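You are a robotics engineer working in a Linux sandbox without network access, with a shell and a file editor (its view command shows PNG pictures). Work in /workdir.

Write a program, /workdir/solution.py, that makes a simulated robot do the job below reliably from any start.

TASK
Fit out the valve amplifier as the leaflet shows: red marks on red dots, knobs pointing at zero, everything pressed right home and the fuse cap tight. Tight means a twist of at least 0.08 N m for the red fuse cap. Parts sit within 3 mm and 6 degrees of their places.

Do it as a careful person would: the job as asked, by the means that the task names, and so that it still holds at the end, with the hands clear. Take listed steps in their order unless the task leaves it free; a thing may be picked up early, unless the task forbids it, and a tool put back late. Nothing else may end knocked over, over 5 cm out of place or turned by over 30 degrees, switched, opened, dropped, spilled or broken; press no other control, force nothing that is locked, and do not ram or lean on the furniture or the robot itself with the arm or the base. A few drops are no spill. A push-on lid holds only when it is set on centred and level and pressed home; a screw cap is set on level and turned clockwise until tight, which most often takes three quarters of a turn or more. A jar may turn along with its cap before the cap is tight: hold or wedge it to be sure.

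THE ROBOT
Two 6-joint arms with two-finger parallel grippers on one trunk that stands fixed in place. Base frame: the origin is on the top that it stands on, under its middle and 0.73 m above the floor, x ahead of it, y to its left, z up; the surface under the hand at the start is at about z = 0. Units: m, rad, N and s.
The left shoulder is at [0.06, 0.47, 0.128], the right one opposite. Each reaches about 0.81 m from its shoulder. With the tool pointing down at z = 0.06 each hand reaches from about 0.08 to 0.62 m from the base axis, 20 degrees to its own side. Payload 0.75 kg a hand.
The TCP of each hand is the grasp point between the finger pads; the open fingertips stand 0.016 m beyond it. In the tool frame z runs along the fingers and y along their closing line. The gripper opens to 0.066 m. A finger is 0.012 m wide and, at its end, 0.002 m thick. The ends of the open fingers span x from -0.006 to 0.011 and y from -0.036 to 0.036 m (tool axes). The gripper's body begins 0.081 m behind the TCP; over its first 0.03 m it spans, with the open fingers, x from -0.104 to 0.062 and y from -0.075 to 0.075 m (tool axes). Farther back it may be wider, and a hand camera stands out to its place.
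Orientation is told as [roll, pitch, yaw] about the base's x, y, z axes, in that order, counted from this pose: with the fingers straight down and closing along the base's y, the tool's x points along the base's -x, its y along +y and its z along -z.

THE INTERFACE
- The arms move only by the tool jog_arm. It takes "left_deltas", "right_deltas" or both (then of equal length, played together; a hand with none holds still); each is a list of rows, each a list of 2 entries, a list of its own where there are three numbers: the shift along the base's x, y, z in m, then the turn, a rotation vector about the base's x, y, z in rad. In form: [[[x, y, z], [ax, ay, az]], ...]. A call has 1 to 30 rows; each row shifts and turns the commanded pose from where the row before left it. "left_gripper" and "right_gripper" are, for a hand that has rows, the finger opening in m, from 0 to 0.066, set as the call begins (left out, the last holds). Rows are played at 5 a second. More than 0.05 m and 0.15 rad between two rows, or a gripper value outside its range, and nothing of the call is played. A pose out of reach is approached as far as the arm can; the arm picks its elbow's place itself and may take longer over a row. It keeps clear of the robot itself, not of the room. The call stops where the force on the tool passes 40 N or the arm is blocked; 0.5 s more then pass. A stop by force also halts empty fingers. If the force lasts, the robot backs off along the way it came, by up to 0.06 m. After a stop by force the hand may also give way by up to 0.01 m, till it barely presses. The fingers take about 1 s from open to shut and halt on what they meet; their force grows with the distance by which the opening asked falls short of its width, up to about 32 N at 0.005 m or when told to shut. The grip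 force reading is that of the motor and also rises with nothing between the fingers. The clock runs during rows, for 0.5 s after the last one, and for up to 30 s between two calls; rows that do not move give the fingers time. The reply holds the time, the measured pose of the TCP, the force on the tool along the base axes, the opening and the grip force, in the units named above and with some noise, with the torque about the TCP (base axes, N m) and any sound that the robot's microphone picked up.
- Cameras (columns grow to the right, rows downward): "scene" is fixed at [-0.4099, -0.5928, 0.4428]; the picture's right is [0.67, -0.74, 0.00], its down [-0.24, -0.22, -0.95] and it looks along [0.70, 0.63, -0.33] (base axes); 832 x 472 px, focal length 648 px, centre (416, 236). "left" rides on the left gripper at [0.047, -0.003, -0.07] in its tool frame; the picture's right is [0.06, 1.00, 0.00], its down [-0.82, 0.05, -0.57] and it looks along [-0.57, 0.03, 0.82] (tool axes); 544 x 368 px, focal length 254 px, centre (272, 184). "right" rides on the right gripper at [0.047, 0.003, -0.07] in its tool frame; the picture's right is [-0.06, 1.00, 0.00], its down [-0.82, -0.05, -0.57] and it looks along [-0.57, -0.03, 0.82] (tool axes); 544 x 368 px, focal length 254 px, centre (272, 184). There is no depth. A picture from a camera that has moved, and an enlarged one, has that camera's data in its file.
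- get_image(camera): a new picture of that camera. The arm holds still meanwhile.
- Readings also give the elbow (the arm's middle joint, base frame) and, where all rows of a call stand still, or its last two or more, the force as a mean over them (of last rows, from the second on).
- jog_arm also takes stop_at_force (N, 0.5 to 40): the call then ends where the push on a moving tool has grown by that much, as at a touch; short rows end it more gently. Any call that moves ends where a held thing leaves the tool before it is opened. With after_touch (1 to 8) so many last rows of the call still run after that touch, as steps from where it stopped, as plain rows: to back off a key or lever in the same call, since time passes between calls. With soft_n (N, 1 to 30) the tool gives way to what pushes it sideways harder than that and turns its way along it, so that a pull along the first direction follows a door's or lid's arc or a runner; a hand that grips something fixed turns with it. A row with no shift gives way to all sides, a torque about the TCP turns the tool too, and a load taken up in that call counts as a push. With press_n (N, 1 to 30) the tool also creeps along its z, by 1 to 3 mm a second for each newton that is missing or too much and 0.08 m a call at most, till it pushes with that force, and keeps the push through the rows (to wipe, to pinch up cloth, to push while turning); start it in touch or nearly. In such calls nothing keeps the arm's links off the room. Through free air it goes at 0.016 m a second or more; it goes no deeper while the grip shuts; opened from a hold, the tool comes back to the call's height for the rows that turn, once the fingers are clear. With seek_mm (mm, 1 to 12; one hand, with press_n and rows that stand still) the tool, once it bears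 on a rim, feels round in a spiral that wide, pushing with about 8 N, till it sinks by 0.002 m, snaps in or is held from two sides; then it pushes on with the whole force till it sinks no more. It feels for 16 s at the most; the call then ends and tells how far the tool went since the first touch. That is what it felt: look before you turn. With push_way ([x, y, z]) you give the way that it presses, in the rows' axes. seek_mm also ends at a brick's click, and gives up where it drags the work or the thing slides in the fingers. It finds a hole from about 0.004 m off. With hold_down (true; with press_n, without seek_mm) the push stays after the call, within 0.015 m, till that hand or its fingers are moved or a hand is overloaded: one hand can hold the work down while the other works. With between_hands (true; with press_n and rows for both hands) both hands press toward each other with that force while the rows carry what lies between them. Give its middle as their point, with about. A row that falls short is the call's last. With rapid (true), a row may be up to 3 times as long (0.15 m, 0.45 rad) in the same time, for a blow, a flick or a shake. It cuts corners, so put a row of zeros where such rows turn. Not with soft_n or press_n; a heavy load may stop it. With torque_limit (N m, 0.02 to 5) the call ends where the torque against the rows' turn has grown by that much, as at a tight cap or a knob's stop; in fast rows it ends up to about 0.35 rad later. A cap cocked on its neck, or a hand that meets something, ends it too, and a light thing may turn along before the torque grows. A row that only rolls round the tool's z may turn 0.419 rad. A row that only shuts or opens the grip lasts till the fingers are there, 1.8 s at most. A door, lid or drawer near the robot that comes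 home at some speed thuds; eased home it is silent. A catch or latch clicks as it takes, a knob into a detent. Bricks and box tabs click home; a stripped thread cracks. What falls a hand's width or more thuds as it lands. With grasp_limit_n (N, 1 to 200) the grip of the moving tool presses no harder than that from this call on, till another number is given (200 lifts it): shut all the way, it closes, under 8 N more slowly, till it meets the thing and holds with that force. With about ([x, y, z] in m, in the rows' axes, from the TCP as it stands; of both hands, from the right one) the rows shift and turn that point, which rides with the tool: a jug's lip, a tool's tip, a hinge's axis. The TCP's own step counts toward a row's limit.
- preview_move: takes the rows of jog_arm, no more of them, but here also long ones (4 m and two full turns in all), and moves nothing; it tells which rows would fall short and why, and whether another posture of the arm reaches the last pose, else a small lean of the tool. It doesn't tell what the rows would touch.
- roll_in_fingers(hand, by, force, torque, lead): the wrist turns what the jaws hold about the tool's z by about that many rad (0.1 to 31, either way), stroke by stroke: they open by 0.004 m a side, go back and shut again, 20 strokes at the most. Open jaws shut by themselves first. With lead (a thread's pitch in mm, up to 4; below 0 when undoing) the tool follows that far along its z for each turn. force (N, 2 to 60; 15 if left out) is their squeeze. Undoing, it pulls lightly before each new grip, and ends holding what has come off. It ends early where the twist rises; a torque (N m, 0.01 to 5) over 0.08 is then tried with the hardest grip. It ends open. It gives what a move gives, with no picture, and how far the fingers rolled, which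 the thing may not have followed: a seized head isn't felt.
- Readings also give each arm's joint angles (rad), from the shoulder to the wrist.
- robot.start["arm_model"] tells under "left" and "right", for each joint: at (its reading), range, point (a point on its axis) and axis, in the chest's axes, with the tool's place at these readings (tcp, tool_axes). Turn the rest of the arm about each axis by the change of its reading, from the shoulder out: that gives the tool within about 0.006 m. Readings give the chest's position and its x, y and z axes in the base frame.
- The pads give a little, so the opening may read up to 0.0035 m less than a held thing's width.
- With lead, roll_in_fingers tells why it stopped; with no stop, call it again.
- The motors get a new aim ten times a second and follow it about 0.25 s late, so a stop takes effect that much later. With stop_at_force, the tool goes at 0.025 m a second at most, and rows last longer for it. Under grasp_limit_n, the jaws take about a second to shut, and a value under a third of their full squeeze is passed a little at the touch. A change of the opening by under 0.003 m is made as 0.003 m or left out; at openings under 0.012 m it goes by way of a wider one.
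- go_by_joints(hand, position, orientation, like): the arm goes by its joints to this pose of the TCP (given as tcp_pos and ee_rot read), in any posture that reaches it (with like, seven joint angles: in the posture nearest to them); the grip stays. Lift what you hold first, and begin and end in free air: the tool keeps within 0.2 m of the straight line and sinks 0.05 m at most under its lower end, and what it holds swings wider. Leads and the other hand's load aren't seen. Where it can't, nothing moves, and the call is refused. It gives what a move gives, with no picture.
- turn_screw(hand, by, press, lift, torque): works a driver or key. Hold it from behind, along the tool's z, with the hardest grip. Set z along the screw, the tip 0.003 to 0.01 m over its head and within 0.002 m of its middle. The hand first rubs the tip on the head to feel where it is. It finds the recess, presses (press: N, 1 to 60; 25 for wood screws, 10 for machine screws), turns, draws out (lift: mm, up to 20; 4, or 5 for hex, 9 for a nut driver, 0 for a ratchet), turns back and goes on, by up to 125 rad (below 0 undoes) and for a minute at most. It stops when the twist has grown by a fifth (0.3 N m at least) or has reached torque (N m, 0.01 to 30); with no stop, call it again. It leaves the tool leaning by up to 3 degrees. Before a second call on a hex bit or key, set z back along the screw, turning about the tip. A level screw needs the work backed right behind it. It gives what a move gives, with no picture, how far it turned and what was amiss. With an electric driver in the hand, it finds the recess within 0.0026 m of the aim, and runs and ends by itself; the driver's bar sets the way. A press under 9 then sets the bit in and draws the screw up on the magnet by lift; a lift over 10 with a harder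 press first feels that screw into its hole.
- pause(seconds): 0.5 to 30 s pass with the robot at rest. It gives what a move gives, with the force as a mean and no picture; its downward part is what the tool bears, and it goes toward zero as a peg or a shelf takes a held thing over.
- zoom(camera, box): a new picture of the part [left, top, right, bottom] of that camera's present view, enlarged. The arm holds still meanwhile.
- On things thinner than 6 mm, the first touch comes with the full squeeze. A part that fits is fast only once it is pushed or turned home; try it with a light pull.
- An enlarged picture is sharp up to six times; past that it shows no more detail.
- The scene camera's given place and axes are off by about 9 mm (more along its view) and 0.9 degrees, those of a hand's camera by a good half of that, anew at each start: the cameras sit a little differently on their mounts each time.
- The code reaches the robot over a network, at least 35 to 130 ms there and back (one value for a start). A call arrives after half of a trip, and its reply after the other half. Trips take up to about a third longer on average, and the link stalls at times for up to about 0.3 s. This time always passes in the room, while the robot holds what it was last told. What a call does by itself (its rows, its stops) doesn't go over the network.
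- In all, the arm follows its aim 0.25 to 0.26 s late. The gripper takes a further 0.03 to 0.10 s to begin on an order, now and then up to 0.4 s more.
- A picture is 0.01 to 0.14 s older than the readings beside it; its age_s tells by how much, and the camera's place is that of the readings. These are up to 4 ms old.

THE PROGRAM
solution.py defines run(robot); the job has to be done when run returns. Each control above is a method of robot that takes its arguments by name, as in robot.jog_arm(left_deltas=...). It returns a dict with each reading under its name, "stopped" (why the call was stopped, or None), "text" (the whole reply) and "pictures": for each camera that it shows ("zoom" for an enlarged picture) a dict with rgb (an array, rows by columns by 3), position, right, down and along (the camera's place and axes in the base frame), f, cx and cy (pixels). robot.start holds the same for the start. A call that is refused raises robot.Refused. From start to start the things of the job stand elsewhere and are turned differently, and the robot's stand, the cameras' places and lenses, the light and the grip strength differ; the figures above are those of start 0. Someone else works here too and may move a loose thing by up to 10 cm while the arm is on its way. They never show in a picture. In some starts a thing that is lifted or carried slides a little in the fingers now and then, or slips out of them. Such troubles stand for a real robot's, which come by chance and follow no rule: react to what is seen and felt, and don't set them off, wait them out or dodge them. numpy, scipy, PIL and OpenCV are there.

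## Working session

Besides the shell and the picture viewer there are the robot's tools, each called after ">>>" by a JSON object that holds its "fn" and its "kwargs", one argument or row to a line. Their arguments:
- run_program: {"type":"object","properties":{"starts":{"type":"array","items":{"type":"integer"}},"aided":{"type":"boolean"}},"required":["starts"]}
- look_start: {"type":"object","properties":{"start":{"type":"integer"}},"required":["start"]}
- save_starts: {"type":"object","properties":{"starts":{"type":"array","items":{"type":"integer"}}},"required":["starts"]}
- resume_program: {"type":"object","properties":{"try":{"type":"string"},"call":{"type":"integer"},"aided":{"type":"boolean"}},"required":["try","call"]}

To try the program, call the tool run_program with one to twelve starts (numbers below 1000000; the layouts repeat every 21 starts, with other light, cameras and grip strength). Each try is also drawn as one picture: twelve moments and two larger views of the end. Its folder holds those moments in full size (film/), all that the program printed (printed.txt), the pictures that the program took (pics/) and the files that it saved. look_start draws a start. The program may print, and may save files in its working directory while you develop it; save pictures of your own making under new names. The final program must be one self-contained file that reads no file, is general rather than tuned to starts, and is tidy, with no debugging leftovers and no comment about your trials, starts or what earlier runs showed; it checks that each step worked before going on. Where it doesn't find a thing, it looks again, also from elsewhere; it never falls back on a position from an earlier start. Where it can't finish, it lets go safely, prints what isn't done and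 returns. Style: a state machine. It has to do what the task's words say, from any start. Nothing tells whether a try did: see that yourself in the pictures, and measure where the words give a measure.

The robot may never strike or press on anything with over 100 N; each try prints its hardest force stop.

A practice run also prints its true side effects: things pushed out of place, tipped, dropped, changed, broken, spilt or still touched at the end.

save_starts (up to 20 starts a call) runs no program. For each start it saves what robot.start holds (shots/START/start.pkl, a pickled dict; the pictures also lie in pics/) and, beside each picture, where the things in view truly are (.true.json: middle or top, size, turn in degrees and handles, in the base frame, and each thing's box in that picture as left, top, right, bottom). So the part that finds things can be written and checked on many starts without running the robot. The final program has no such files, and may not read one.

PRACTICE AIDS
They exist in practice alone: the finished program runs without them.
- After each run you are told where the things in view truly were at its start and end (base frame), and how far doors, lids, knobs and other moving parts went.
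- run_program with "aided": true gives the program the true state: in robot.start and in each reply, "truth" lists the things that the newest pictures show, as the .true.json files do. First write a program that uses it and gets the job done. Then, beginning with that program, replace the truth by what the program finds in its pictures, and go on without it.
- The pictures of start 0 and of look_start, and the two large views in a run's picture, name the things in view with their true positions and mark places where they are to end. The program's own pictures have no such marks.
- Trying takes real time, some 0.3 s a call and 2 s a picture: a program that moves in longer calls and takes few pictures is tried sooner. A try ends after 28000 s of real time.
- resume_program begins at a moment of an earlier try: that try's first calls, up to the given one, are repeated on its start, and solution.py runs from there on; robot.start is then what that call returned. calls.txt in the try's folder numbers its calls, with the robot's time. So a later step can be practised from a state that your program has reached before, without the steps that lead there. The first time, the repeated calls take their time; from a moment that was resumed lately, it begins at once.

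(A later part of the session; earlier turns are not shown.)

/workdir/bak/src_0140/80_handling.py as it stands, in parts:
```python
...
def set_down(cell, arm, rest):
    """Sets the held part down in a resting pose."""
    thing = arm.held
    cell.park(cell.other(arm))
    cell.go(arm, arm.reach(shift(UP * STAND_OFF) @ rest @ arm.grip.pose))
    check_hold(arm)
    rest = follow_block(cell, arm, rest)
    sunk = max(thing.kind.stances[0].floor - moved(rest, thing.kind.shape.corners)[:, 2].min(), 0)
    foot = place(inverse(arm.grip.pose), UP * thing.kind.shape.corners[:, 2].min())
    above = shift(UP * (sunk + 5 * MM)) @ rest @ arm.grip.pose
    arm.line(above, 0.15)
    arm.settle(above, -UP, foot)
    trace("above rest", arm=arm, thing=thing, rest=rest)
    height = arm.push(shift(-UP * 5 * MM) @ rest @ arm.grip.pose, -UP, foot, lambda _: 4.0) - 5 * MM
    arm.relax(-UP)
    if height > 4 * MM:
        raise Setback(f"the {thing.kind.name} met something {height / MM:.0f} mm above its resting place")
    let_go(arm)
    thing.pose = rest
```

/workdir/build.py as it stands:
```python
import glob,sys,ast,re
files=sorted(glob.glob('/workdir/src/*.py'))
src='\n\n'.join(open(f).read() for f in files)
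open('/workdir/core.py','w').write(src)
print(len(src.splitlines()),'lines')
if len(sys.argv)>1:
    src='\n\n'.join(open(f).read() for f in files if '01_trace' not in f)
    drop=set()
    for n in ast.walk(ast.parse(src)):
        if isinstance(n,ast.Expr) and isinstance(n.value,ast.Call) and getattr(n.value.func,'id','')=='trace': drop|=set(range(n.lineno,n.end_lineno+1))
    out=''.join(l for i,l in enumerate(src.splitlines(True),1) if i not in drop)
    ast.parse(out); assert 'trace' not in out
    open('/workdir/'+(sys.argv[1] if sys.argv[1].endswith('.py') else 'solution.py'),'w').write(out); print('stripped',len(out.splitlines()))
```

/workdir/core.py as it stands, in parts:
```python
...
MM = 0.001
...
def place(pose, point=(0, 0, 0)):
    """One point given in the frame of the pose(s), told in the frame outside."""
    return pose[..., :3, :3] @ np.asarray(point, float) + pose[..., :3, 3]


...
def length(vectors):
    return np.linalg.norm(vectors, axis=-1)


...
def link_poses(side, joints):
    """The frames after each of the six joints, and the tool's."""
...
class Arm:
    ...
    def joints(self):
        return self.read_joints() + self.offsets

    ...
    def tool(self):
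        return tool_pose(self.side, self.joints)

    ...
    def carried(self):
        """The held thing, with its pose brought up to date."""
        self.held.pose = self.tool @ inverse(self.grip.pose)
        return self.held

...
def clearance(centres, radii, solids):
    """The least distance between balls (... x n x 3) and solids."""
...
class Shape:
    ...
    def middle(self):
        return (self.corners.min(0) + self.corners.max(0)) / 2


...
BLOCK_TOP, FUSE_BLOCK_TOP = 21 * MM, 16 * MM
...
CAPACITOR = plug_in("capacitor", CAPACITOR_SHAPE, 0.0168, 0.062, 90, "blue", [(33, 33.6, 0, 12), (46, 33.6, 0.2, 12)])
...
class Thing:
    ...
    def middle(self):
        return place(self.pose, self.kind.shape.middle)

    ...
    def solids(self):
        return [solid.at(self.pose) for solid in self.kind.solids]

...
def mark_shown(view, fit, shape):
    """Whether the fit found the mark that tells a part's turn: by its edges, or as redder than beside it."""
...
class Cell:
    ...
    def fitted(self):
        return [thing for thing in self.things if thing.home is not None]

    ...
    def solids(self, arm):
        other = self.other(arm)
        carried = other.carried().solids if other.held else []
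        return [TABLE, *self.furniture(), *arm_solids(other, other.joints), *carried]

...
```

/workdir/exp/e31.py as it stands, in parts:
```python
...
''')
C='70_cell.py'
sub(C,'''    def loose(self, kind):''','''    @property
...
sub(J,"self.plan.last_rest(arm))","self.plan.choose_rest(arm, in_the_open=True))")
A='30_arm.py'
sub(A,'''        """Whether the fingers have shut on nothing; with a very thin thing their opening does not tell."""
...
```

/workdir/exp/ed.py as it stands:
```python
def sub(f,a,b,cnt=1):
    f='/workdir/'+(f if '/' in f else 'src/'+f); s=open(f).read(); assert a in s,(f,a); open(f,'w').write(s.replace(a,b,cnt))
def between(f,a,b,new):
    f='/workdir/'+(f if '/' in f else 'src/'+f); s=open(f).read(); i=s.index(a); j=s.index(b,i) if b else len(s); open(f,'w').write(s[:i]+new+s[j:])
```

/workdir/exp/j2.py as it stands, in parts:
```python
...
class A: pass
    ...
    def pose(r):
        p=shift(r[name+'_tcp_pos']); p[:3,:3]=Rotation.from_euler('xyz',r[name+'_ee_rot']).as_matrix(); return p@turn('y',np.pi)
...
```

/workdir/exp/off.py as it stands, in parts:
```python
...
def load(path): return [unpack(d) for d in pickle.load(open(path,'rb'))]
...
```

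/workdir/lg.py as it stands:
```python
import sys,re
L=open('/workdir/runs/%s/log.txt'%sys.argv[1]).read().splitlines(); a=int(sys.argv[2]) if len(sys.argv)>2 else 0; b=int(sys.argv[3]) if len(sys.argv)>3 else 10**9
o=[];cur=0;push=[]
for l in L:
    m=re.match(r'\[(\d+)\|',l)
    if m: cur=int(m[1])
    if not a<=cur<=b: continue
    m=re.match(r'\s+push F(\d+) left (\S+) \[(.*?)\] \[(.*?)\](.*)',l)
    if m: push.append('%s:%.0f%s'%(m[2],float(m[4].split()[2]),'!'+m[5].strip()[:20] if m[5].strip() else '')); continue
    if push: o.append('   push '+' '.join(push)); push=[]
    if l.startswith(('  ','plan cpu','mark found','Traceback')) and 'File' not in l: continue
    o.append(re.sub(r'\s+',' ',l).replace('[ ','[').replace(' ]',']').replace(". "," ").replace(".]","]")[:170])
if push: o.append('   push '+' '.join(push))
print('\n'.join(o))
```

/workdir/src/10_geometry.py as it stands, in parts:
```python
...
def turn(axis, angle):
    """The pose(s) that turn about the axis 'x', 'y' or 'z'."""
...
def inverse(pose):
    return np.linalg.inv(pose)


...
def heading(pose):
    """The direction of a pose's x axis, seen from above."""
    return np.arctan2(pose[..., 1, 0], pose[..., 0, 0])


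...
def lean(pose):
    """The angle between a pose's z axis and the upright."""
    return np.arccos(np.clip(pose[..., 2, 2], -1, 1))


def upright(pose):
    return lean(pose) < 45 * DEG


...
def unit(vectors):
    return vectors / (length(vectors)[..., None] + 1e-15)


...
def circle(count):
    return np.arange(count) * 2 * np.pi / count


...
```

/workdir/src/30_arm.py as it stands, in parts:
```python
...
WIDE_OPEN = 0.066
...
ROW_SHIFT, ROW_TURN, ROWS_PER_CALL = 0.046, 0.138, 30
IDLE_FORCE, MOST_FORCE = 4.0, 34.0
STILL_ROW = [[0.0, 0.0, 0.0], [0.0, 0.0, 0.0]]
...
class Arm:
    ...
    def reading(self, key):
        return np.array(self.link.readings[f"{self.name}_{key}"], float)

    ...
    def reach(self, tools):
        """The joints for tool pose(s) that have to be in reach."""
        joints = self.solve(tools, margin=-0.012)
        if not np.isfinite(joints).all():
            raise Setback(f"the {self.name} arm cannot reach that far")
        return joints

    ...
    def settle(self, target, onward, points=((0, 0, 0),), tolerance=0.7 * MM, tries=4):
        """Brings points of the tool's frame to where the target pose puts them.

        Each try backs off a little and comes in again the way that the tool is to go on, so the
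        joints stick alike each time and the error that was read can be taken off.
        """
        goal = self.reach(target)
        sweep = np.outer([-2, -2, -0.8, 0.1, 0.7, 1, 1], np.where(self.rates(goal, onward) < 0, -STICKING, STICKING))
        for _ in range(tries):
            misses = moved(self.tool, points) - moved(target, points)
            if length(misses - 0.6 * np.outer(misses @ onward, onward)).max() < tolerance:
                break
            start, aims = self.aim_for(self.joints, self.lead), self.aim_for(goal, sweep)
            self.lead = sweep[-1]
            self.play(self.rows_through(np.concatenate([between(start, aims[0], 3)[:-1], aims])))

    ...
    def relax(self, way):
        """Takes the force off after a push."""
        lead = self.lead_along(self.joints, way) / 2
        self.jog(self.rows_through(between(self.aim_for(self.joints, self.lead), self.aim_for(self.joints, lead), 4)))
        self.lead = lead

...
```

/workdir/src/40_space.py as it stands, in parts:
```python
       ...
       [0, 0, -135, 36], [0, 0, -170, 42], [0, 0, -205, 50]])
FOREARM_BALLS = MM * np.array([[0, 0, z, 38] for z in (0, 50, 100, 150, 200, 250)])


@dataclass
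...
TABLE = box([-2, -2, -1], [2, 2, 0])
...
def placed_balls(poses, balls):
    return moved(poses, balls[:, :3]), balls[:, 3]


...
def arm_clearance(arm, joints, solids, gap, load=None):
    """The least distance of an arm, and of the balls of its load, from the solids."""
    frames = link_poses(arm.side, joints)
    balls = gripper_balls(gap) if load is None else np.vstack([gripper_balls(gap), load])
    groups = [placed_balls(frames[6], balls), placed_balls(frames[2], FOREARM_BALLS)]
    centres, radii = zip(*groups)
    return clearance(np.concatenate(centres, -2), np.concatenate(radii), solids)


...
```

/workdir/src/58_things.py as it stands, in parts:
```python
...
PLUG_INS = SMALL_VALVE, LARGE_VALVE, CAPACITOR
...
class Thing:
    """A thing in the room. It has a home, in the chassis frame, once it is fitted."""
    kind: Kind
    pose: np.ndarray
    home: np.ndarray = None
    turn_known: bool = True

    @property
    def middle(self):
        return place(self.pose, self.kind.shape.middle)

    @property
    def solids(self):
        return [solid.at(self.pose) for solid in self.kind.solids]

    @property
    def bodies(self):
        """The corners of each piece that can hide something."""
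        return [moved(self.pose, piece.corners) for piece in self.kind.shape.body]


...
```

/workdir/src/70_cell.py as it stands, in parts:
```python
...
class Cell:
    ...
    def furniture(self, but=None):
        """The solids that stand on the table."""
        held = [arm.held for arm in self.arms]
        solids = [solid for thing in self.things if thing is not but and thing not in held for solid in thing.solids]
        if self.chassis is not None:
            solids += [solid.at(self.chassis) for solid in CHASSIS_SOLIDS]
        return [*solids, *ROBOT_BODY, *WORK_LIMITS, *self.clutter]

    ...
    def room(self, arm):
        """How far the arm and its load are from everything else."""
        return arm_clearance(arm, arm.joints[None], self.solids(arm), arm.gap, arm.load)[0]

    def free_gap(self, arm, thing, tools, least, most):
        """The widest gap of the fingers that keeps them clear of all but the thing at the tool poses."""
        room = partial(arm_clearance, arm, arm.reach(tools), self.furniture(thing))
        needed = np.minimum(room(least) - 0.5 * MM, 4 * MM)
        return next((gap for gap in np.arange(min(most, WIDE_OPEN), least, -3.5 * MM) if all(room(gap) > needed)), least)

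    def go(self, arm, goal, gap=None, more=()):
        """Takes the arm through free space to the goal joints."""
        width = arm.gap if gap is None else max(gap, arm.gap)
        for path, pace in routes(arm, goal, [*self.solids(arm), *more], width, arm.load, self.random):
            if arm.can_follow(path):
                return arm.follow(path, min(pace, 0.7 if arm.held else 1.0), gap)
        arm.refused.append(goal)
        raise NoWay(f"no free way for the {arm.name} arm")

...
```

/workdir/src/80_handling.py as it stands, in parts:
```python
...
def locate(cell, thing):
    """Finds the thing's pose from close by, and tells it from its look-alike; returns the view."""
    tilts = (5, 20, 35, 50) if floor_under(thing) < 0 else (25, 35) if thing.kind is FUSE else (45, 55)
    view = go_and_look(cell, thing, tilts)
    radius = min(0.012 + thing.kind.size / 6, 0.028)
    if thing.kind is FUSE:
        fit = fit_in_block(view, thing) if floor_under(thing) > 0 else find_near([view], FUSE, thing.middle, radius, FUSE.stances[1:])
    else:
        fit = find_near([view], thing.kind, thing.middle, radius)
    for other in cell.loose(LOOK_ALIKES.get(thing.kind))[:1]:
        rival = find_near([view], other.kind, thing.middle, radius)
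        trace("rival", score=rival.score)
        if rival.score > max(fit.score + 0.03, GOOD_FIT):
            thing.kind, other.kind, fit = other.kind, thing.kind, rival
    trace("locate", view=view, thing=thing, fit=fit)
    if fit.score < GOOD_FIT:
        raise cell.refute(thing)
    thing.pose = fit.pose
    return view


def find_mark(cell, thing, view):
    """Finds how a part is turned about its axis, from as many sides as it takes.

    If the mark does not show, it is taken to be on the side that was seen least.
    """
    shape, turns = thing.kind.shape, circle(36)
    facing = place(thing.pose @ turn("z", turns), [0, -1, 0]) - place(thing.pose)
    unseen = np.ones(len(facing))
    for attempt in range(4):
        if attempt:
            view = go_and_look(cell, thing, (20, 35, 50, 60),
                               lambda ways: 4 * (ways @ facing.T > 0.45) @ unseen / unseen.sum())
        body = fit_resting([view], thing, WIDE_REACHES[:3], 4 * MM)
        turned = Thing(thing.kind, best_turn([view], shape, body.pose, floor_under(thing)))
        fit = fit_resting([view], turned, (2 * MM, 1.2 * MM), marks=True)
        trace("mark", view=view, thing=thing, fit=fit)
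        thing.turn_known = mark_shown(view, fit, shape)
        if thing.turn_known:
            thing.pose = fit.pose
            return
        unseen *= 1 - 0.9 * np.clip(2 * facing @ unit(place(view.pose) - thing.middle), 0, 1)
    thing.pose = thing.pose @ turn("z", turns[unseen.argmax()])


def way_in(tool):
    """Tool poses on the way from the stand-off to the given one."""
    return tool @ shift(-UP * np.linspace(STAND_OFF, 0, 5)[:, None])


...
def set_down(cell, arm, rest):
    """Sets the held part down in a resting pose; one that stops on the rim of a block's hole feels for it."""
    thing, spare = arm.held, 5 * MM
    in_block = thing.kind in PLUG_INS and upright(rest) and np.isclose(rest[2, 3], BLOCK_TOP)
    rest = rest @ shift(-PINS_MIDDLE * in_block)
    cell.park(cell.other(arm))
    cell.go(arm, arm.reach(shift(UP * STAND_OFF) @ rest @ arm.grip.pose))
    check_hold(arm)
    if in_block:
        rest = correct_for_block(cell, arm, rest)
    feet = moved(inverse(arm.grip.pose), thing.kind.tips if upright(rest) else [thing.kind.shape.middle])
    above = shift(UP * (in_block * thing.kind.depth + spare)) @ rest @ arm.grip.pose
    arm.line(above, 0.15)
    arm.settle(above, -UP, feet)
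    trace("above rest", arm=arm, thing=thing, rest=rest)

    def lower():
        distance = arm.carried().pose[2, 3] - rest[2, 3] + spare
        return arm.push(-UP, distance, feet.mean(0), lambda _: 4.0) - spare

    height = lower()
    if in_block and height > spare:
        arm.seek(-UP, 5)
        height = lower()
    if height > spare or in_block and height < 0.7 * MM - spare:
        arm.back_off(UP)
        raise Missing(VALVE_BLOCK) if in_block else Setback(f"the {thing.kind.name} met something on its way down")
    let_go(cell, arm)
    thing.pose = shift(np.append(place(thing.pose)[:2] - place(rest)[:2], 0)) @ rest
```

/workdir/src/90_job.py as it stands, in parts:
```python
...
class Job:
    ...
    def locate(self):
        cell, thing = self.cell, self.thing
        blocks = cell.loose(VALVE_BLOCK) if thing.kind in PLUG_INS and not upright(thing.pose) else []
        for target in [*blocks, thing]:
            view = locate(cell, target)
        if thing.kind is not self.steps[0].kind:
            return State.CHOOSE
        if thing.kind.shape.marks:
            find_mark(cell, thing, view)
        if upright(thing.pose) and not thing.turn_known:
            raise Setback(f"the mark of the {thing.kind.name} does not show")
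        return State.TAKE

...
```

View /workdir/v/a.png

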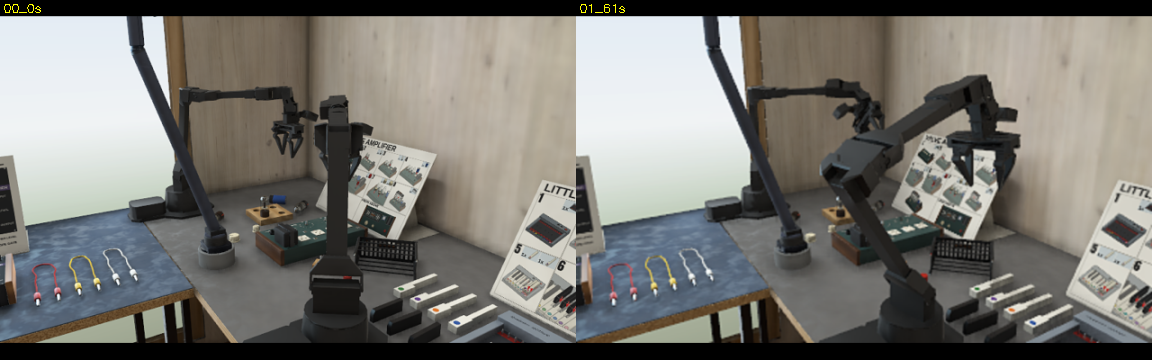

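```bash
cd /workdir/exp && python3 - <<'E'
from off import *
def corner(r):
    u=np.array(r['left_joint angles'])[[0,1,3,4,5,6]]*[-1,1,1,-1,1,-1]
    return place(link_poses(1,u)[1],[0,0,0.3])
for d in sorted(glob.glob('/workdir/runs/03*')+glob.glob('/workdir/runs/029*')+glob.glob('/workdir/runs/028*')):
    try: c=pickle.load(open(d+'/calls.pkl','rb'))
    except Exception: continue
    R=[r for n,k,r in c if 'left_elbow' in r]
    e=np.array([corner(r) for r in R]); i=e[:,1].argmax()
    key=[t['centre'] for r in R for t in r.get('truth') or [] if t['name']=='green dotted key'][:1]
    print(d[-11:],(e[i]*1000).round(),key,[((corner(r)*1000).round(),l[-6:]) for r in R for l in r.get('text','').splitlines() if 'leant' in l])
E
```

```text
028_start37 [  0. 590. 396.] [[0.365, -0.398, 0.009]] []
028_start38 [-20. 558. 403.] [[0.365, -0.398, 0.009]] []
028_start39 [-16. 583. 395.] [[0.365, -0.398, 0.009]] []
028_start40 [-56. 572. 385.] [[0.365, -0.398, 0.009]] []
028_start41 [-45. 593. 381.] [[0.365, -0.398, 0.009]] []
028_start42 [ 19. 588. 401.] [[0.365, -0.398, 0.009]] []
028_start43 [ 16. 567. 408.] [[0.415, -0.348, 0.009]] []
028_start44 [-39. 581. 388.] [[0.365, -0.398, 0.009]] []
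029_start45 [-38. 576. 391.] [[0.365, -0.398, 0.009]] []
029_start46 [-21. 590. 391.] [[0.365, -0.398, 0.009]] []
029_start47 [ 13. 590. 399.] [[0.415, -0.348, 0.009]] []
029_start48 [ 33. 547. 417.] [[0.415, -0.398, 0.009]] []
029_start49 [-12. 602. 388.] [[0.365, -0.398, 0.009]] []
029_start50 [-29. 576. 394.] [[0.365, -0.398, 0.009]] []
029_start51 [-44. 584. 385.] [[0.365, -0.398, 0.009]] []
029_start52 [ 25. 587. 402.] [[0.415, -0.348, 0.009]] []
029_start53 [ 29. 569. 410.] [[0.365, -0.398, 0.009]] []
029_start54 [-12. 555. 407.] [[0.415, -0.398, 0.009]] []
030_start55 [-14. 600. 388.] [[0.365, -0.398, 0.009]] []
030_start56 [  2. 601. 392.] [[0.365, -0.398, 0.009]] []
030_start57 [  3. 570. 405.] [[0.415, -0.398, 0.009]] []
030_start58 [  8. 602. 392.] [[0.365, -0.398, 0.009]] []
030_start59 [  5. 563. 408.] [[0.365, -0.398, 0.009]] []
030_start60 [-17. 586. 394.] [[0.365, -0.398, 0.009]] []
030_start61 [ -3. 600. 391.] [[0.365, -0.398, 0.009]] []
030_start62 [-31. 599. 383.] [[0.365, -0.398, 0.009]] []
030_start63 [-18. 601. 387.] [[0.365, -0.398, 0.009]] []
030_start64 [ 20. 597. 397.] [[0.415, -0.348, 0.009]] []
032_start65 [-15. 589. 393.] [[0.365, -0.398, 0.009]] []
032_start66 [-26. 570. 397.] [[0.365, -0.398, 0.009]] []
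032_start67 [-14. 599. 389.] [[0.365, -0.398, 0.009]] []
032_start73 [ 11. 577. 404.] [[0.415, -0.348, 0.009]] []
032_start74 [ 17. 597. 396.] [[0.365, -0.398, 0.009]] [(array([ 17., 597., 396.]), 'o 43 N'), (array([110., 415., 419.]), 'to 7 N')]
032_start76 [-19. 601. 386.] [[0.365, -0.398, 0.009]] []
032_start77 [ 22. 583. 403.] [[0.365, -0.398, 0.009]] []
032_start78 [ -9. 596. 391.] [[0.415, -0.398, 0.009]] []
032_start82 [ -2. 599. 391.] [[0.365, -0.398, 0.009]] []
032_start83 [-41. 591. 383.] [[0.365, -0.398, 0.009]] []
```

```bash
cd /workdir && cat > /tmp/e.py <<'E'
import sys; sys.path.insert(0,'/workdir/exp')
from ed import *
sub('40_space.py','''FOREARM_BALLS = MM * np.array([[0, 0, z, 38] for z in (0, 50, 100, 150, 200, 250)])
''','''FOREARM_BALLS = MM * np.array([[0, 0, z, 38] for z in (0, 50, 100, 150, 200, 250)])
UPPER_ARM_BALLS = MM * np.array([[0, 0, 300, 40]])
''')
sub('40_space.py','''placed_balls(frames[2], FOREARM_BALLS)]''','''placed_balls(frames[2], FOREARM_BALLS), placed_balls(frames[1], UPPER_ARM_BALLS)]''')
between('70_cell.py','''        room = partial(arm_clearance, arm, arm.reach(tools), self.furniture(thing))''','''    def go(self''','''        def room(gap):
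            return np.array([arm_clearance(arm, arm.reach(tools), solids, gap) for solids in (self.furniture(thing), [TABLE])])

        needed = np.minimum(room(least) - 0.5 * MM, 4 * MM)
        return next((gap for gap in np.arange(min(most, WIDE_OPEN), least, -3.5 * MM) if np.all(room(gap) > needed)), least)

''')
sub('30_arm.py','''            if length(misses - 0.6 * np.outer(misses @ onward, onward)).max() < tolerance:
                break
''','''            if length(misses - 0.6 * np.outer(misses @ onward, onward)).max() < tolerance:
                break
            if -self.reading("wrist_force") @ onward > BEARING_FORCE:
                return self.relax(onward)
''')
sub('30_arm.py','IDLE_FORCE, MOST_FORCE = 4.0, 34.0','IDLE_FORCE, BEARING_FORCE, MOST_FORCE = 4.0, 17.0, 34.0')
sub('30_arm.py','''        joints stick alike each time and the error that was read can be taken off.
''','''        joints stick alike each time and the error that was read can be taken off. A tool that bears
        on something stays where it is.
''')
E
python3 /tmp/e.py; python3 build.py; python3 lg.py 032_start74 440 860 | grep -v "push\|== CHOOSE\|== LOCATE\|== CARRY\|== TAKE\|held \[" | cut -c1-170 | head -90
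```

```text
2951 lines
[453|708] !! snap
[455|710] == RELEASE large valve cpu 97
[457|714] == CHECK large valve cpu 97
[459|714] inspect [90, 91] large valve 0.58 d [-0.1 -0.1 -0.2 0.4 -0 0.7] marks [20, 15] ERR [-0 0.1 0 0.1 0.1 0.7] TRUE [-0 -0 1] yaw -1 tilt 0
[459|714] DONE large valve legs 2 snapped True presses 0 tries 0 TRUE [-0 -0 1] yaw -1 tilt 0
[464|720] locate [92] valve block 0.68 d [0.3 -0.3 3.1 -0.1 -0.3 -0.4] 
[467|723] locate [93] capacitor 0.63 d [-0 1.4 -0.6 1.5 0.4 0.1] 
[467|723] mark [94] capacitor 0.62 d [0.1 0.1 -0 0.3 -0 -33] mark 0.00 0
[470|727] mark [95] capacitor 0.50 d [-1.6 -0.7 0.8 -0.5 -0.5 -29] mark 0.00 0
[473|733] mark [96] capacitor 0.52 d [0.3 -0.3 0 -0.8 0.6 -40.9] mark 0.41 26
[473|733] grip left cost 16.82 h33 w34 tilt 60 eye [-69 65 31]
[476|745] last look [97] capacitor 0.64 d [-0.1 0.4 -0.2 0.7 -0.6 0] 
[480|752] closed 32.6 gap 58 F 32.2 miss [0.8 0.7 -1.1 -0.3 -0.1 0.2]
[482|754] place cost=inf index=15.448
[482|754] == SET_DOWN capacitor cpu 108
[486|761] block [100] valve block 0.00 d [0 0 0 0 -0 0] 
[488|766] above rest [0.4 -0.1 22.2 0.2 -0 0.3]
[502|782] locate [101] capacitor 0.70 d [0.2 0.4 -1.1 0.6 -0.8 120] 
[502|782] mark [102] capacitor 0.70 d [0 -0 -0 0.1 -0 -161.7] mark 0.00 0
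[505|787] mark [103] capacitor 0.66 d [0.6 0.4 -0.1 -0.6 1.8 -118.9] mark 0.47 20
[505|787] grip right cost 12.39 h33 w34 tilt 52 eye [61 57 42]
[510|804] last look [104] capacitor 0.41 d [1.6 -0.8 0.3 0 0.5 0] 
[516|815] closed 32.7 gap 58 F 32.2 miss [-0.7 1.4 1.2 -0.1 -0.1 -0.2]
[518|817] place cost=inf index=11.483
[518|817] == SET_DOWN capacitor cpu 119
[527|839] above rest [3.3 3.8 0.2 0.2 0.2 0.1]
[539|854] locate [107] valve block 0.70 d [-0.2 0.1 -0.3 0.5 -0.1 0] 
[544|859] locate [108] capacitor 0.69 d [-1.9 1.1 -0.1 0.6 -0.2 -45] 
[544|859] mark [109] capacitor 0.64 d [-0.2 -0.1 -0 0.3 0.1 47.1] mark 0.00 0
[547|863] mark [110] capacitor 0.48 d [-0.7 -0.2 -0.9 0.7 -0.6 -70.8] mark 0.00 0
[550|869] mark [111] capacitor 0.64 d [-0.3 0.4 0.2 0.5 0.2 53.7] mark 0.00 0
[553|870] mark [112] capacitor 0.64 d [-0.3 0.6 -0.1 0.4 0.1 54] mark 0.00 0
[553|870] grip right cost 16.16 h33 w34 tilt 52 eye [3 78 38]
[556|885] last look [113] capacitor 0.57 d [0.2 0.4 -0.3 0.7 -0.3 0] 
[560|892] closed 32.4 gap 58 F 32.0 miss [1 2.1 0.2 -0.4 0.5 -0.5]
[562|894] place cost=inf index=15.264
[562|894] == SET_DOWN capacitor cpu 131
[567|904] block [116] valve block 0.68 d [-1.6 -3.1 -3 0.1 0.5 0.4] 
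[572|916] above rest [-0.7 -1.3 23.6 -0.4 0.2 -0]
[593|941] locate [117] capacitor 0.71 d [-1.1 -1.6 -2.2 0.4 1.5 164.6] 
[593|941] mark [118] capacitor 0.72 d [0 -0 -0.2 0.3 0.3 -117.6] mark 0.73 12
[593|941] grip right cost 12.75 h46 w34 tilt 45 eye [56 52 61]
[598|957] last look [119] capacitor 0.57 d [1.3 -0.7 1.4 -0.5 0.4 -0] 
[604|969] closed 32.4 gap 58 F 31.4 miss [-1 -0.2 0.5 -0.1 -0.1 0.3]
[606|971] place cost=inf index=11.511
[606|971] == SET_DOWN capacitor cpu 141
[613|987] above rest [3.6 4 -0.2 -0.1 -0.1 0.1]
[626|1003] locate [122] valve block 0.71 d [0.8 3.9 3.1 -0.1 -0.4 -0.6] 
[631|1010] locate [123] capacitor 0.60 d [-1.1 1 1.5 0.1 0.1 -45] 
[631|1010] mark [124] capacitor 0.58 d [0.1 0.1 0 -0 -0.2 -64.5] mark 0.00 0
[634|1013] mark [125] capacitor 0.57 d [0.6 -0 -0.5 5.2 0.2 62.8] mark 0.00 0
[637|1016] mark [126] capacitor 0.59 d [0.6 -0.5 0.2 -0.9 0.2 -47.8] mark 0.00 0
[640|1017] mark [127] capacitor 0.60 d [0.2 -0.5 0.3 0.3 -0.1 -47.6] mark 0.00 0
[640|1017] grip right cost 16.13 h46 w34 tilt 45 eye [3 77 61]
[643|1030] last look [128] capacitor 0.54 d [-0.2 1.1 -0 0.8 0.1 0] 
[649|1042] closed 32.3 gap 58 F 32.3 miss [-0.9 0.8 0.2 -0.4 -0.2 -0.1]
[651|1044] place cost=inf index=15.323
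[651|1044] == SET_DOWN capacitor cpu 152
[656|1052] block [131] valve block 0.73 d [-0.7 -4.5 -2.9 0.1 0.5 0.2] 
[661|1064] above rest [-1.2 1.1 23 0.2 0.4 0.2]
[673|1079] SETBACK SET_DOWN Setback the capacitor has been set down again and again | set_down:2841
[673|1079] == RECOVER capacitor cpu 153
[673|1079] == FIND_CHASSIS capacitor cpu 153
[677|1083] chassis right 19 [287.8 -50.8 -1 0 0.1 179.5] ([0.287, -0.048, 0.048], 180.0)
[682|1093] locate [132] capacitor 0.73 d [-1 -1.2 -1.4 -0.6 1.2 179.8] 
[682|1093] mark [133] capacitor 0.68 d [0.1 -0.3 -0.2 -0.1 -0.1 -122.3] mark 0.44 15
[682|1093] grip right cost 12.44 h33 w34 tilt 45 eye [59 55 52]
[687|1109] last look [134] capacitor 0.54 d [2.7 0 0.8 1 -0.5 -0] 
[691|1116] closed 32.7 gap 58 F 31.7 miss [0.1 0.1 -0.6 0 0.5 0.2]
[693|1119] place cost=inf index=11.615
[693|1119] == SET_DOWN capacitor cpu 164
[702|1142] above rest [2.2 2.5 -0.3 -0.1 -0 -0]
[708|1150] SETBACK SET_DOWN Setback the capacitor has been set down again and again | set_down:2841
[708|1150] == RECOVER capacitor cpu 164
[708|1150] == FIND_CHASSIS capacitor cpu 164
[713|1160] chassis right 23 [288 -51.7 -0.6 0.1 0.2 179.5] ([0.287, -0.048, 0.048], 180.0)
[718|1171] locate [137] valve block 0.70 d [1 3.9 2.6 0.3 -0.3 0.1] 
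[723|1178] locate [138] capacitor 0.69 d [0.9 -1.6 0.1 0.3 0.2 -45] 
[723|1178] mark [139] capacitor 0.63 d [0.1 0 -0 0 -0.1 36.1] mark 0.00 0
[726|1180] mark [140] capacitor 0.57 d [-0.2 -2.2 0.4 -0.1 -0.6 38.3] mark 0.00 0
[729|1182] mark [141] capacitor 0.56 d [-0.9 -0.7 0.3 0.3 -0.2 44.6] mark 0.00 0
[732|1185] mark [142] capacitor 0.56 d [-0.9 -0.4 -1 1.6 -0.9 32.5] mark 0.00 0
[732|1185] grip right cost 16.60 h33 w34 tilt 45 eye [3 81 52]
[735|1196] last look [143] capacitor 0.59 d [-0 0.7 0.2 0.7 -0.2 0] 
[740|1206] closed 32.4 gap 54 F 31.9 miss [1.4 1.3 0.4 -0.3 -0.2 -0.9]
[742|1208] place cost=inf index=15.107
[742|1208] == SET_DOWN capacitor cpu 176
[748|1226] block [146] valve block 0.65 d [-1.4 -4.1 -2.4 -0.1 -0.1 0.1] 
[753|1238] above rest [-1.5 0.1 22.9 -0 0 0.1]
[764|1251] SETBACK SET_DOWN Setback the capacitor has been set down again and again | set_down:2841
```

```bash
cd /workdir && grep -n "turn_known" src/*.py | cut -c1-170; python3 lg.py 032_start78 535 560 | cut -c1-200 | head -14; python3 lg.py 032_start78 725 750 | cut -c1-200 | head -14; python3 lg.py 032_start74 800 842 | cut -c1-200 | head -24; cat src/62_examining.py
```

```text
src/58_things.py:134:    turn_known: bool = True
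src/74_planning.py:92:        self.endings = self.direct + (0 if thing.turn_known else np.inf)
src/74_planning.py:117:        if not self.thing.turn_known:
src/74_planning.py:146:        direct = self.thing.turn_known and costs.min() < by_way_of_rests + 0.5
src/80_handling.py:65:        thing.turn_known = mark_shown(view, fit, shape)
src/80_handling.py:66:        if thing.turn_known:
src/90_job.py:118:        if upright(thing.pose) and not thing.turn_known:
[537|798] locate [107] capacitor 0.70 d [-0.4 1 0.5 0.6 0.3 105.1] 
[537|798] mark [108] capacitor 0.66 d [-0.2 0.4 -0 -0.1 0.4 -101.4] mark 0.74 26
[537|798] == TAKE capacitor cpu 109
[537|798] grip right cost 8.92 h46 w34 tilt 30 eye [7 -5 146]
[542|817] last look [109] capacitor 0.58 d [1.4 -0.2 -5.2 0.1 0.4 0] 
[548|828] closed 32.4 gap 58 F 32.7 miss [1.7 0.9 1 0.2 0 0.2]
[549|831] !! stopped in row 9 (right hand): the held thing left the tool; the commanded pose is now the measured one 
[549|831] SETBACK TAKE Setback the right arm was held up: stopped in row 9 (right hand): the held thing left the tool; the commanded pose is now the measured one | take:2
[549|831] == RECOVER capacitor cpu 120
[549|831] == FIND_CHASSIS capacitor cpu 120
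[553|835] chassis right 30 [374.6 -67.5 0 0.1 -0.1 0.8] ([0.368, -0.073, 0.048], 0.0)
[553|835] == CHOOSE capacitor cpu 120
[553|835] == SURVEY capacitor cpu 120
[729|1103] locate [147] capacitor 0.73 d [-2 -0.5 1.8 1.4 -0.1 -60] 
[729|1103] mark [148] capacitor 0.74 d [-0 0.1 0 0.1 0.1 -5] mark 0.00 0
[732|1109] mark [149] capacitor 0.72 d [0.4 0.7 -0.1 -2.6 0.5 67.3] mark 0.74 21
[732|1109] == TAKE capacitor cpu 165
[732|1109] grip right cost 12.91 h33 w34 tilt 60 eye [-99 -19 27]
[737|1130] last look [150] capacitor 0.58 d [0.7 2.7 -3.1 0.3 0.6 0] 
[741|1138] closed 32.8 gap 58 F 32.7 miss [-1 -0 0.3 -0.2 0.1 0.1]
[743|1140] held [151] capacitor 0.60 d [-0.2 0.6 -0.2 -0.3 0.1 -4.3] (slid 0.60 kept 0.60)
[743|1140] == CARRY capacitor cpu 176
[743|1140] place cost=inf index=11.245
[743|1140] == SET_DOWN capacitor cpu 176
[745|1142] !! stopped in row 5 (right hand): the held thing left the tool; the commanded pose is now the measured one 
[745|1142] SETBACK SET_DOWN Setback the right arm was held up: stopped in row 5 (right hand): the held thing left the tool; the commanded pose is now the measured one | s
[745|1142] == RECOVER capacitor cpu 176
[800|1316] chassis right 19 [288.1 -51.4 -0.2 0 0.1 179.5] ([0.287, -0.048, 0.048], 180.0)
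[800|1316] == CHOOSE capacitor cpu 188
[800|1316] == LOCATE capacitor cpu 188
[805|1330] locate [152] valve block 0.71 d [1 3.3 2.2 -0.7 0.6 0.3] 
[808|1334] locate [153] capacitor 0.60 d [1.8 0.5 1.5 -1.6 0.2 105] 
[808|1334] mark [154] capacitor 0.57 d [-0.2 -1 0.1 -0.2 -0.7 -109.6] mark 0.66 26
[808|1334] == TAKE capacitor cpu 189
[808|1334] grip left cost 14.55 h33 w34 tilt 60 eye [-91 -28 31]
[811|1345] last look [155] capacitor 0.60 d [-2.2 -0.3 -1.2 -0.3 2 0] 
[815|1352] closed 32.2 gap 58 F 32.0 miss [0.4 -0 1.8 -0.2 0.3 0.2]
[817|1354] held [156] capacitor 0.64 d [-0.1 0.1 -0.1 0.4 0.1 2.7] (slid 0.64 kept 0.64)
[817|1354] == CARRY capacitor cpu 198
[817|1354] place cost=inf index=12.8
[817|1354] == SET_DOWN capacitor cpu 198
[820|1356] held [157] capacitor 0.65 d [-0.1 0.1 0 0.3 0.1 1.1] (slid 0.65 kept 0.65)
[825|1368] above rest [-5.5 -0.5 0.2 0.2 -0 0.1]
   push 10.4:21
[828|1372] SETBACK SET_DOWN Setback the capacitor met something on its way down | set_down:2837 set_down:2335
[828|1372] == RECOVER capacitor cpu 198
[828|1372] == FIND_CHASSIS capacitor cpu 198
[834|1378] chassis right 26 [287.1 -51.4 -0.4 0.1 -0.1 179.6] ([0.287, -0.048, 0.048], 180.0)
[834|1378] == CHOOSE capacitor cpu 199
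[834|1378] == CARRY capacitor cpu 199
[834|1378] place cost=inf index=inf
# ------------------------------------------------------------------------------------------------
# Fitting things at rest and things in a hand
# ------------------------------------------------------------------------------------------------

FAINT_FIT, GOOD_FIT, FAIR_FIT, PLAIN_FIT = 0.18, 0.3, 0.35, 0.5
WIDE_REACHES = 5 * MM, 3 * MM, 1.5 * MM, MM


def floor_under(thing):
    """The height below which a thing that stands in a block is hidden."""
    return thing.kind.stances[0].floor if upright(thing.pose) and thing.pose[2, 3] > 2.5 * MM else -1.0


def fit_resting(views, thing, reaches, slack=0.01, marks=False):
    """Fits a thing that rests as before, up to about the slack from where it was."""
    shape = thing.kind.shape
    if upright(thing.pose):
        frame, tumble = on_table(*thing.middle[:2], heading(thing.pose), thing.middle[2]), (0.01, 0.01)
    else:
        frame = on_table(*thing.middle[:2], np.arctan2(thing.pose[1, 2], thing.pose[0, 2]), thing.middle[2])
        tumble = (0.15 if marks else 0.005, 0.015)
    spin = 0.2 if marks or not upright(thing.pose) or len(thing.kind.stances[0].turns) > 1 else 1e-4
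    return fit_outlines(views, shape.pieces if marks else shape.body, thing.pose, frame,
                        [slack, slack, 1.2 * MM, *tumble, spin], reaches, floor_under(thing))


def find_near(views, kind, point, radius, stances=None, cell=2 * MM):
    """The best fit of a thing of that kind, resting in any way, within the radius of the point."""
    steps = np.arange(-round(radius / cell), round(radius / cell) + 1) * cell
    shifts = plane(steps, steps, 0.0).reshape(-1, 3)
    fits = []
    for rest in stances or kind.stances:
        poses = on_table(point[0], point[1], rest.turns) @ rest.pose
        scores = sum(scan_outline(view, kind.shape.body, poses, shifts, cell, floor=rest.floor,
                                  spacing=max(1.5 * cell, kind.size / 30)) for view in views)
        best_pose, best_shift = np.unravel_index(scores.argmax(), scores.shape)
        guess = Thing(kind, shift(shifts[best_shift]) @ poses[best_pose])
        fits.append((fit_resting(views, guess, (2.5 * cell, 3 * MM, 1.5 * MM)), rest.odds))
    return max(fits, key=lambda entry: entry[0].score * entry[1])[0]


def fit_in_block(view, fuse):
    """Fits the fuse where its block holds it; by itself it shows too little, since it mirrors the wood."""
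    block = find_near([view], FUSE_BLOCK, fuse.middle, 0.02)
    pose = shift(place(block.pose @ FUSE.stances[0].pose) - place(fuse.pose)) @ fuse.pose
    fit = fit_resting([view], Thing(FUSE, pose), (1.2 * MM, MM), 0.4 * MM)
    return fit if block.score > GOOD_FIT else block


def find_holder(view, expected, radius):
    """The fit of the fuse holder on the plate, within the radius of the expected pose."""
    steps = np.arange(-radius, radius + MM / 2, MM)
    shifts = plane(steps, steps, 0.0).reshape(-1, 3) @ expected[:3, :3].T
    start = shift(shifts[scan_outline(view, HOLDER_SHAPE.body, expected[None], shifts, MM).argmax()]) @ expected
    return fit_outlines([view], HOLDER_SHAPE.body, expected, expected, [radius, radius, 0.7 * MM, 1e-4, 1e-4, 1e-4],
                        (2 * MM, 1.2 * MM), start=start)


def mark_shown(view, fit, shape):
    """Whether the fit found the mark that tells a part's turn: by its edges, or as redder than beside it."""
    index = len(shape.body)
    line = shape.marks[0].corners.mean(0) + np.outer(np.linspace(-4, 4, 9), UP * MM)
    colours = sample(view.logs(0.7), view.project(moved(fit.pose @ turn("z", np.array([0, -0.35, 0.35])), line)))
    on, *beside = np.median(colours[..., 0] - colours[..., 1], 1)
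    return fit.amount[index] > 0.012 and (fit.support[index] > 0.5 or on - min(beside) > 0.3)


def pivot(thing, grip):
    """The frame between the pads that hold a part: y across them and z along the part."""
    frame = thing.pose @ grip.pose @ shift(UP * grip.back)
    frame[:3, 0] = unit(np.cross(frame[:3, 1], thing.pose[:3, 2] - 1e-3 * frame[:3, 2]))
    frame[:3, 2] = np.cross(frame[:3, 0], frame[:3, 1])
    return frame


def likely_errors(kind):
    """Poses in a part's frame to begin fits from, where its edges could be taken for each other."""
    if kind is FUSE:
        return shift(np.outer([0, -5, 5], UP * MM))
    return turn("z", DEG * np.array([0, -7, 7] if kind.shape.marks else [0]))


def best_fit(fits):
    return max(fits, key=lambda fit: fit.score)


def fit_held(views, thing, grip, reaches, slack=1.0, starts=(np.eye(4),), **options):
    """Fits a part that the fingers hold; it can slide and swing between the pads, and roll a little."""
    roll = 0.15 if thing.kind.shape.marks else 0.015
    doubt = [4 * MM * slack, 1.5 * MM, 5 * MM * slack, 0.015, thing.kind.swing * slack, roll]
    return best_fit(fit_outlines(views, thing.kind.shape.pieces, thing.pose, pivot(thing, grip), doubt, reaches,
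                                 start=thing.pose @ start, **options) for start in starts)


def search_held(view, thing, grip):
    """Fits a part that may have slid or swung far between the pads."""
    frame, cell = pivot(thing, grip), 2 * MM
    poses = frame @ turn("y", DEG * np.arange(-120, 121, 6)) @ inverse(frame) @ thing.pose
    along, aside = grid(np.arange(-9, 10) * cell, np.arange(-9, 10) * cell)
    shifts = np.outer(along, frame[:3, 2]) + np.outer(aside, frame[:3, 0])
    scores = scan_outline(view, thing.kind.shape.body, poses, shifts, cell, spacing=thing.kind.size / 30)
    best_pose, best_shift = np.unravel_index(scores.argmax(), scores.shape)
    guess = Thing(thing.kind, shift(shifts[best_shift]) @ poses[best_pose])
    return fit_held([view], guess, replace(grip, pose=inverse(guess.pose) @ view.tool), WIDE_REACHES)
```

```bash
cd /workdir/exp && python3 - <<'E'
import h2
from h2 import *
core.trace=lambda *a,**k:None
c=pickle.load(open('/workdir/runs/032_start74/calls.pkl','rb'))
j=pickle.load(open('/workdir/runs/032_start74/cp/817.pkl','rb')); cell=j.cell; a=cell.arms[0]
for i in range(819,828):
    n,k,r=c[i]
    if 'left_tcp_pos' not in r: continue
    cell.link.readings=r
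    S=cell.solids(a); d=[arm_clearance(a,a.joints[None],[s],a.opening)[0] for s in S]; o=np.argsort(d)[:2]
    dl=[clearance(*placed_balls(a.carried().pose[None],CAPACITOR.balls),[s])[0] for s in S]; ol=np.argsort(dl)[:2]
    print(i+1,n,r['left_wrist_force'],a.carried().middle.round(3),a.tool[:3,2].round(2),a.tool[:3,0].round(2),[(q,round(d[q]*1000,1)) for q in o],[(q,round(dl[q]*1000,1)) for q in ol],[l for l in r['text'].splitlines() if 'leant' in l or 'touch' in l])
print(a.joints.round(2)); print([(t.kind.name,t.middle.round(3)) for t in cell.things])
E
cd ..; grep -n "SETBACK" runs/032_start74/log.txt | cut -c1-130 | tail -12
```

```text
821 jog_arm [-0.6, -0.8, 2.6] [0.14 0.27 0.02] [-0.3   0.4  -0.86] [-0.41  0.76  0.5 ] [(np.int64(0), np.float64(10.0)), (np.int64(7), np.float64(27.1))] [(np.int64(0), np.float64(4.7)), (np.int64(1), np.float64(50.0))] []
822 jog_arm [2.0, -2.0, 8.3] [0.14 0.27 0.02] [-0.3   0.4  -0.87] [-0.42  0.76  0.5 ] [(np.int64(0), np.float64(9.9)), (np.int64(7), np.float64(27.1))] [(np.int64(0), np.float64(4.6)), (np.int64(1), np.float64(50.0))] []
823 jog_arm [2.2, -1.2, 8.0] [0.14 0.27 0.02] [-0.31  0.4  -0.86] [-0.41  0.76  0.5 ] [(np.int64(0), np.float64(9.8)), (np.int64(7), np.float64(25.9))] [(np.int64(0), np.float64(4.7)), (np.int64(1), np.float64(50.0))] []
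824 jog_arm [3.1, -2.3, 12.2] [0.14 0.27 0.02] [-0.3   0.41 -0.86] [-0.41  0.76  0.5 ] [(np.int64(0), np.float64(10.0)), (np.int64(7), np.float64(26.4))] [(np.int64(0), np.float64(4.8)), (np.int64(1), np.float64(50.0))] []
825 jog_arm [5.1, -0.3, 15.6] [0.14 0.27 0.02] [-0.3   0.41 -0.86] [-0.41  0.76  0.5 ] [(np.int64(0), np.float64(9.6)), (np.int64(7), np.float64(25.9))] [(np.int64(0), np.float64(4.6)), (np.int64(1), np.float64(50.0))] []
826 jog_arm [4.0, -0.9, 21.0] [0.14 0.27 0.02] [-0.3   0.41 -0.86] [-0.41  0.76  0.5 ] [(np.int64(0), np.float64(9.5)), (np.int64(7), np.float64(25.5))] [(np.int64(0), np.float64(4.5)), (np.int64(1), np.float64(50.0))] []
827 jog_arm [3.0, -0.3, 13.9] [0.14 0.27 0.02] [-0.3   0.41 -0.86] [-0.41  0.76  0.5 ] [(np.int64(0), np.float64(9.6)), (np.int64(7), np.float64(25.6))] [(np.int64(0), np.float64(4.6)), (np.int64(1), np.float64(50.0))] []
828 jog_arm [0.0, -0.6, -3.7] [0.14 0.27 0.08] [-0.31  0.42 -0.85] [-0.4   0.76  0.52] [(np.int64(0), np.float64(50.0)), (np.int64(1), np.float64(50.0))] [(np.int64(0), np.float64(50.0)), (np.int64(1), np.float64(50.0))] []
[-1.11  0.07  2.11 -0.09  1.51 -0.01]
[('small valve', array([ 0.39, -0.08,  0.08])), ('leaflet', array([0.58, 0.01, 0.13])), ('guard', array([ 0.38, -0.28,  0.03])), ('valve block', array([0.29, 0.23, 0.01])), ('fuse block', array([ 0.23, -0.19,  0.01])), ('capacitor', array([0.14, 0.27, 0.08])), ('fuse cap', array([ 0.24, -0.29,  0.01])), ('large knob', array([0.1 , 0.11, 0.01])), ('small knob', array([0.19, 0.14, 0.01])), ('small valve', array([ 0.34, -0.08,  0.08])), ('large valve', array([ 0.29, -0.08,  0.09])), ('fuse', array([ 0.23, -0.19,  0.02]))]
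414:[794|1307] SETBACK SET_DOWN Setback the capacitor has been set down again and again | set_down:2841
434:[828|1372] SETBACK SET_DOWN Setback the capacitor met something on its way down | set_down:2837 set_down:2335
443:[838|1396] SETBACK SET_DOWN Setback the left arm was held up: stopped in row 14 (left hand): the held thing left the tool; the
486:[932|1543] SETBACK SET_DOWN Setback the capacitor has been set down again and again | set_down:2841
511:[980|1636] SETBACK SET_DOWN Setback the capacitor has been set down again and again | set_down:2841
545:[1033|1721] SETBACK SET_DOWN Setback the capacitor has been set down again and again | set_down:2841
566:[1068|1790] SETBACK SET_DOWN Setback the capacitor has been set down again and again | set_down:2841
595:[1113|1865] SETBACK SET_DOWN Setback the capacitor has been set down again and again | set_down:2841
619:[1153|1941] SETBACK SET_DOWN Setback the capacitor has been set down again and again | set_down:2841
641:[1189|2002] SETBACK SET_DOWN Setback the capacitor has been set down again and again | set_down:2841
663:[1226|2076] SETBACK SET_DOWN Setback the capacitor has been set down again and again | set_down:2841
692:[1278|2170] SETBACK SET_DOWN Setback the capacitor has been set down again and again | set_down:2841
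```

```bash
cd /workdir && cat > /tmp/e.py <<'E'
import sys; sys.path.insert(0,'/workdir/exp')
from ed import *
sub('58_things.py','''    """A thing in the room. It has a home, in the chassis frame, once it is fitted."""''','''    """A thing in the room. It has a home, in the chassis frame, once it is fitted; its turn is that about its z."""''')
sub('58_things.py','turn_known: bool = True','turn_known: bool = False')
sub('80_handling.py','''    thing.pose = fit.pose
    return view
''','''    change = inverse(thing.pose) @ fit.pose
    thing.turn_known &= bool(length(place(change, thing.kind.shape.middle) - thing.kind.shape.middle) < 7 * MM and lean(change) < 0.15)
    thing.pose = fit.pose @ turn("z", -heading(change) * (thing.turn_known and bool(thing.kind.shape.marks)))
    return view
''')
sub('80_handling.py','''    If the mark does not show, it is taken to be on the side that was seen least.
    """
    shape, turns = thing.kind.shape, circle(36)
''','''    If the mark does not show, it is taken to be on the side that was seen least, unless the part
    lies just as it was laid down, with the mark out of sight.
    """
    shape, turns = thing.kind.shape, circle(36)
''')
between('80_handling.py','''        thing.turn_known = mark_shown(view, fit, shape)''','''def way_in(''','''        if mark_shown(view, fit, shape):
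            thing.pose, thing.turn_known = fit.pose, True
            return
        unseen *= 1 - 0.9 * np.clip(2 * facing @ unit(place(view.pose) - thing.middle), 0, 1)
        if thing.turn_known and facing[0, 2] < -0.5:
            return
    thing.turn_known &= bool(unseen[0] > 0.3 and not upright(thing.pose))
    if not thing.turn_known:
        thing.pose = thing.pose @ turn("z", turns[unseen.argmax()])


''')
sub('90_job.py','''            find_mark(cell, thing, view)
        if upright''','''            find_mark(cell, thing, view)
        else:
            thing.turn_known = True
        if upright''')
sub('80_handling.py','''    thing, spare = arm.held, 5 * MM
    in_block = thing.kind in PLUG_INS and upright(rest) and np.isclose(rest[2, 3], BLOCK_TOP)
''','''    thing = arm.held
    in_block = thing.kind in PLUG_INS and upright(rest) and np.isclose(rest[2, 3], BLOCK_TOP)
    spare = 5 * MM if in_block else 9 * MM
''')
E
python3 /tmp/e.py; python3 build.py; grep -n "def circle" -A3 src/10_geometry.py;  grep -n "def heading" -A3 src/10_geometry.py; for r in "65 415 430" "77 1025 1045" "78 1265 1300" "82 1165 1182"; do set -- $r; echo "# $1"; python3 lg.py 032_start$1 $2 $3 | grep -v "== " | cut -c1-190 | head -14; done
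```

```text
2960 lines
98:def circle(count):
99-    return np.arange(count) * 2 * np.pi / count
100-
101-
58:def heading(pose):
59-    """The direction of a pose's x axis, seen from above."""
60-    return np.arctan2(pose[..., 1, 0], pose[..., 0, 0])
61-
# 65
[415|621] glimpse shift=False
[418|624] glimpse shift=False
[418|624] measure [79, 80] capacitor 0.69 d [-0.2 0.2 -0.1 0.2 0.2 3] marks [0, 11] ERR [-4.3 -1.3 26.8 -0.2 0.8 2.6] TRUE [-4 -2 43] yaw 3 tilt 1
[426|636] SETBACK ALIGN Setback the chassis is not where it was | align:2847 align:2531 measure:2484 look:2463
   push 2.1:-4 0.1:-4
# 77
[1031|1514] !! snap
   push 7.7:19!snap
[1038|1525] SETBACK CHECK Setback the chassis is not where it was | check:2876 inspect:2498 look:2463
[1044|1533] chassis right 18 [244.3 -15.8 -0.6 0 0.1 0.5] ([0.251, -0.015, 0.048], 0.0)
# 78
[1266|1930] held [253] large knob 0.70 d [-0 0.1 -0.2 -0.2 0.2 0.1] (slid 0.70 kept 0.70)
[1270|1934] glimpse shift=[0.3 2 0.3]
[1273|1937] glimpse shift=[-0.7 -0 0]
[1273|1937] measure [254, 255] large knob 0.64 d [-0.1 -0 0.6 -0.1 0.1 0.1] marks [0, 7] ERR [1.5 0.1 42 -0 -0.4 -0.1] TRUE [2 -1 41] yaw 0 tilt 1
[1277|1940] SETBACK ALIGN Setback the chassis is not where it was | align:2847 align:2531 measure:2484 look:2463
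   push 1.3:-2 0.6:-3
[1288|1956] chassis left 23 [373 -71.3 -0.2 0 -0 0.9] ([0.368, -0.073, 0.048], 0.0)
[1288|1956] place cost=1.09 index=inf
[1293|1967] held [256] large knob 0.70 d [0.1 -0.1 -0.4 -0.2 0.1 -0.1] (slid 0.71 kept 0.70)
[1297|1970] SETBACK CARRY Setback the chassis is not where it was | carry:2831 arrive:2520 look:2463
# 82
[1168|1741] closed 11.5 gap 36 F 33.0 miss [0.3 0.5 1.4 0 -0.4 0.1]
[1170|1743] held [240] guard 0.50 d [-0.6 -0 -0.4 -0.2 0.1 -0.3] (slid 0.51 kept 0.50)
[1170|1743] place cost=0.904 index=inf
[1175|1756] swung [241] guard 0.50 d [-8.4 0.7 -0.3 0.5 3.8 -0.3] (stayed 0.45)
[1175|1756] held [242] guard 0.44 d [-4.1 0.1 0.7 0.2 1.8 -0.4] (slid 0.49 kept 0.44)
[1179|1762] SETBACK CARRY Setback the chassis is not where it was | carry:2831 arrive:2520 look:2463
```

```bash
cd /workdir && ls runs/032_start65/pics | sed -n '1,6p'; ls runs/032_start65/pics | wc -l; python3 - <<'E'
import pickle,glob,os
fs=[]
for s,c in((65,426),(77,1038),(78,1277),(78,1297),(82,1179)):
    calls=pickle.load(open('runs/032_start%d/calls.pkl'%s,'rb'))
    n=sum(k[0] in('zoom','get_image') for k in calls[:c])
    P=sorted(glob.glob('runs/032_start%d/pics/*.png'%s)); print(s,n,len(P),sum(k[0] in('zoom','get_image') for k in calls),P[-1])
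E
```

```text
000_left.json
000_left.png
000_right.json
000_right.png
000_scene.json
000_scene.png
446
65 106 223 220 runs/032_start65/pics/999_right.png
77 219 229 226 runs/032_start77/pics/997_zoom.png
78 270 407 404 runs/032_start78/pics/991_left.png
78 275 407 404 runs/032_start78/pics/991_left.png
82 260 280 277 runs/032_start82/pics/918_zoom.png
```

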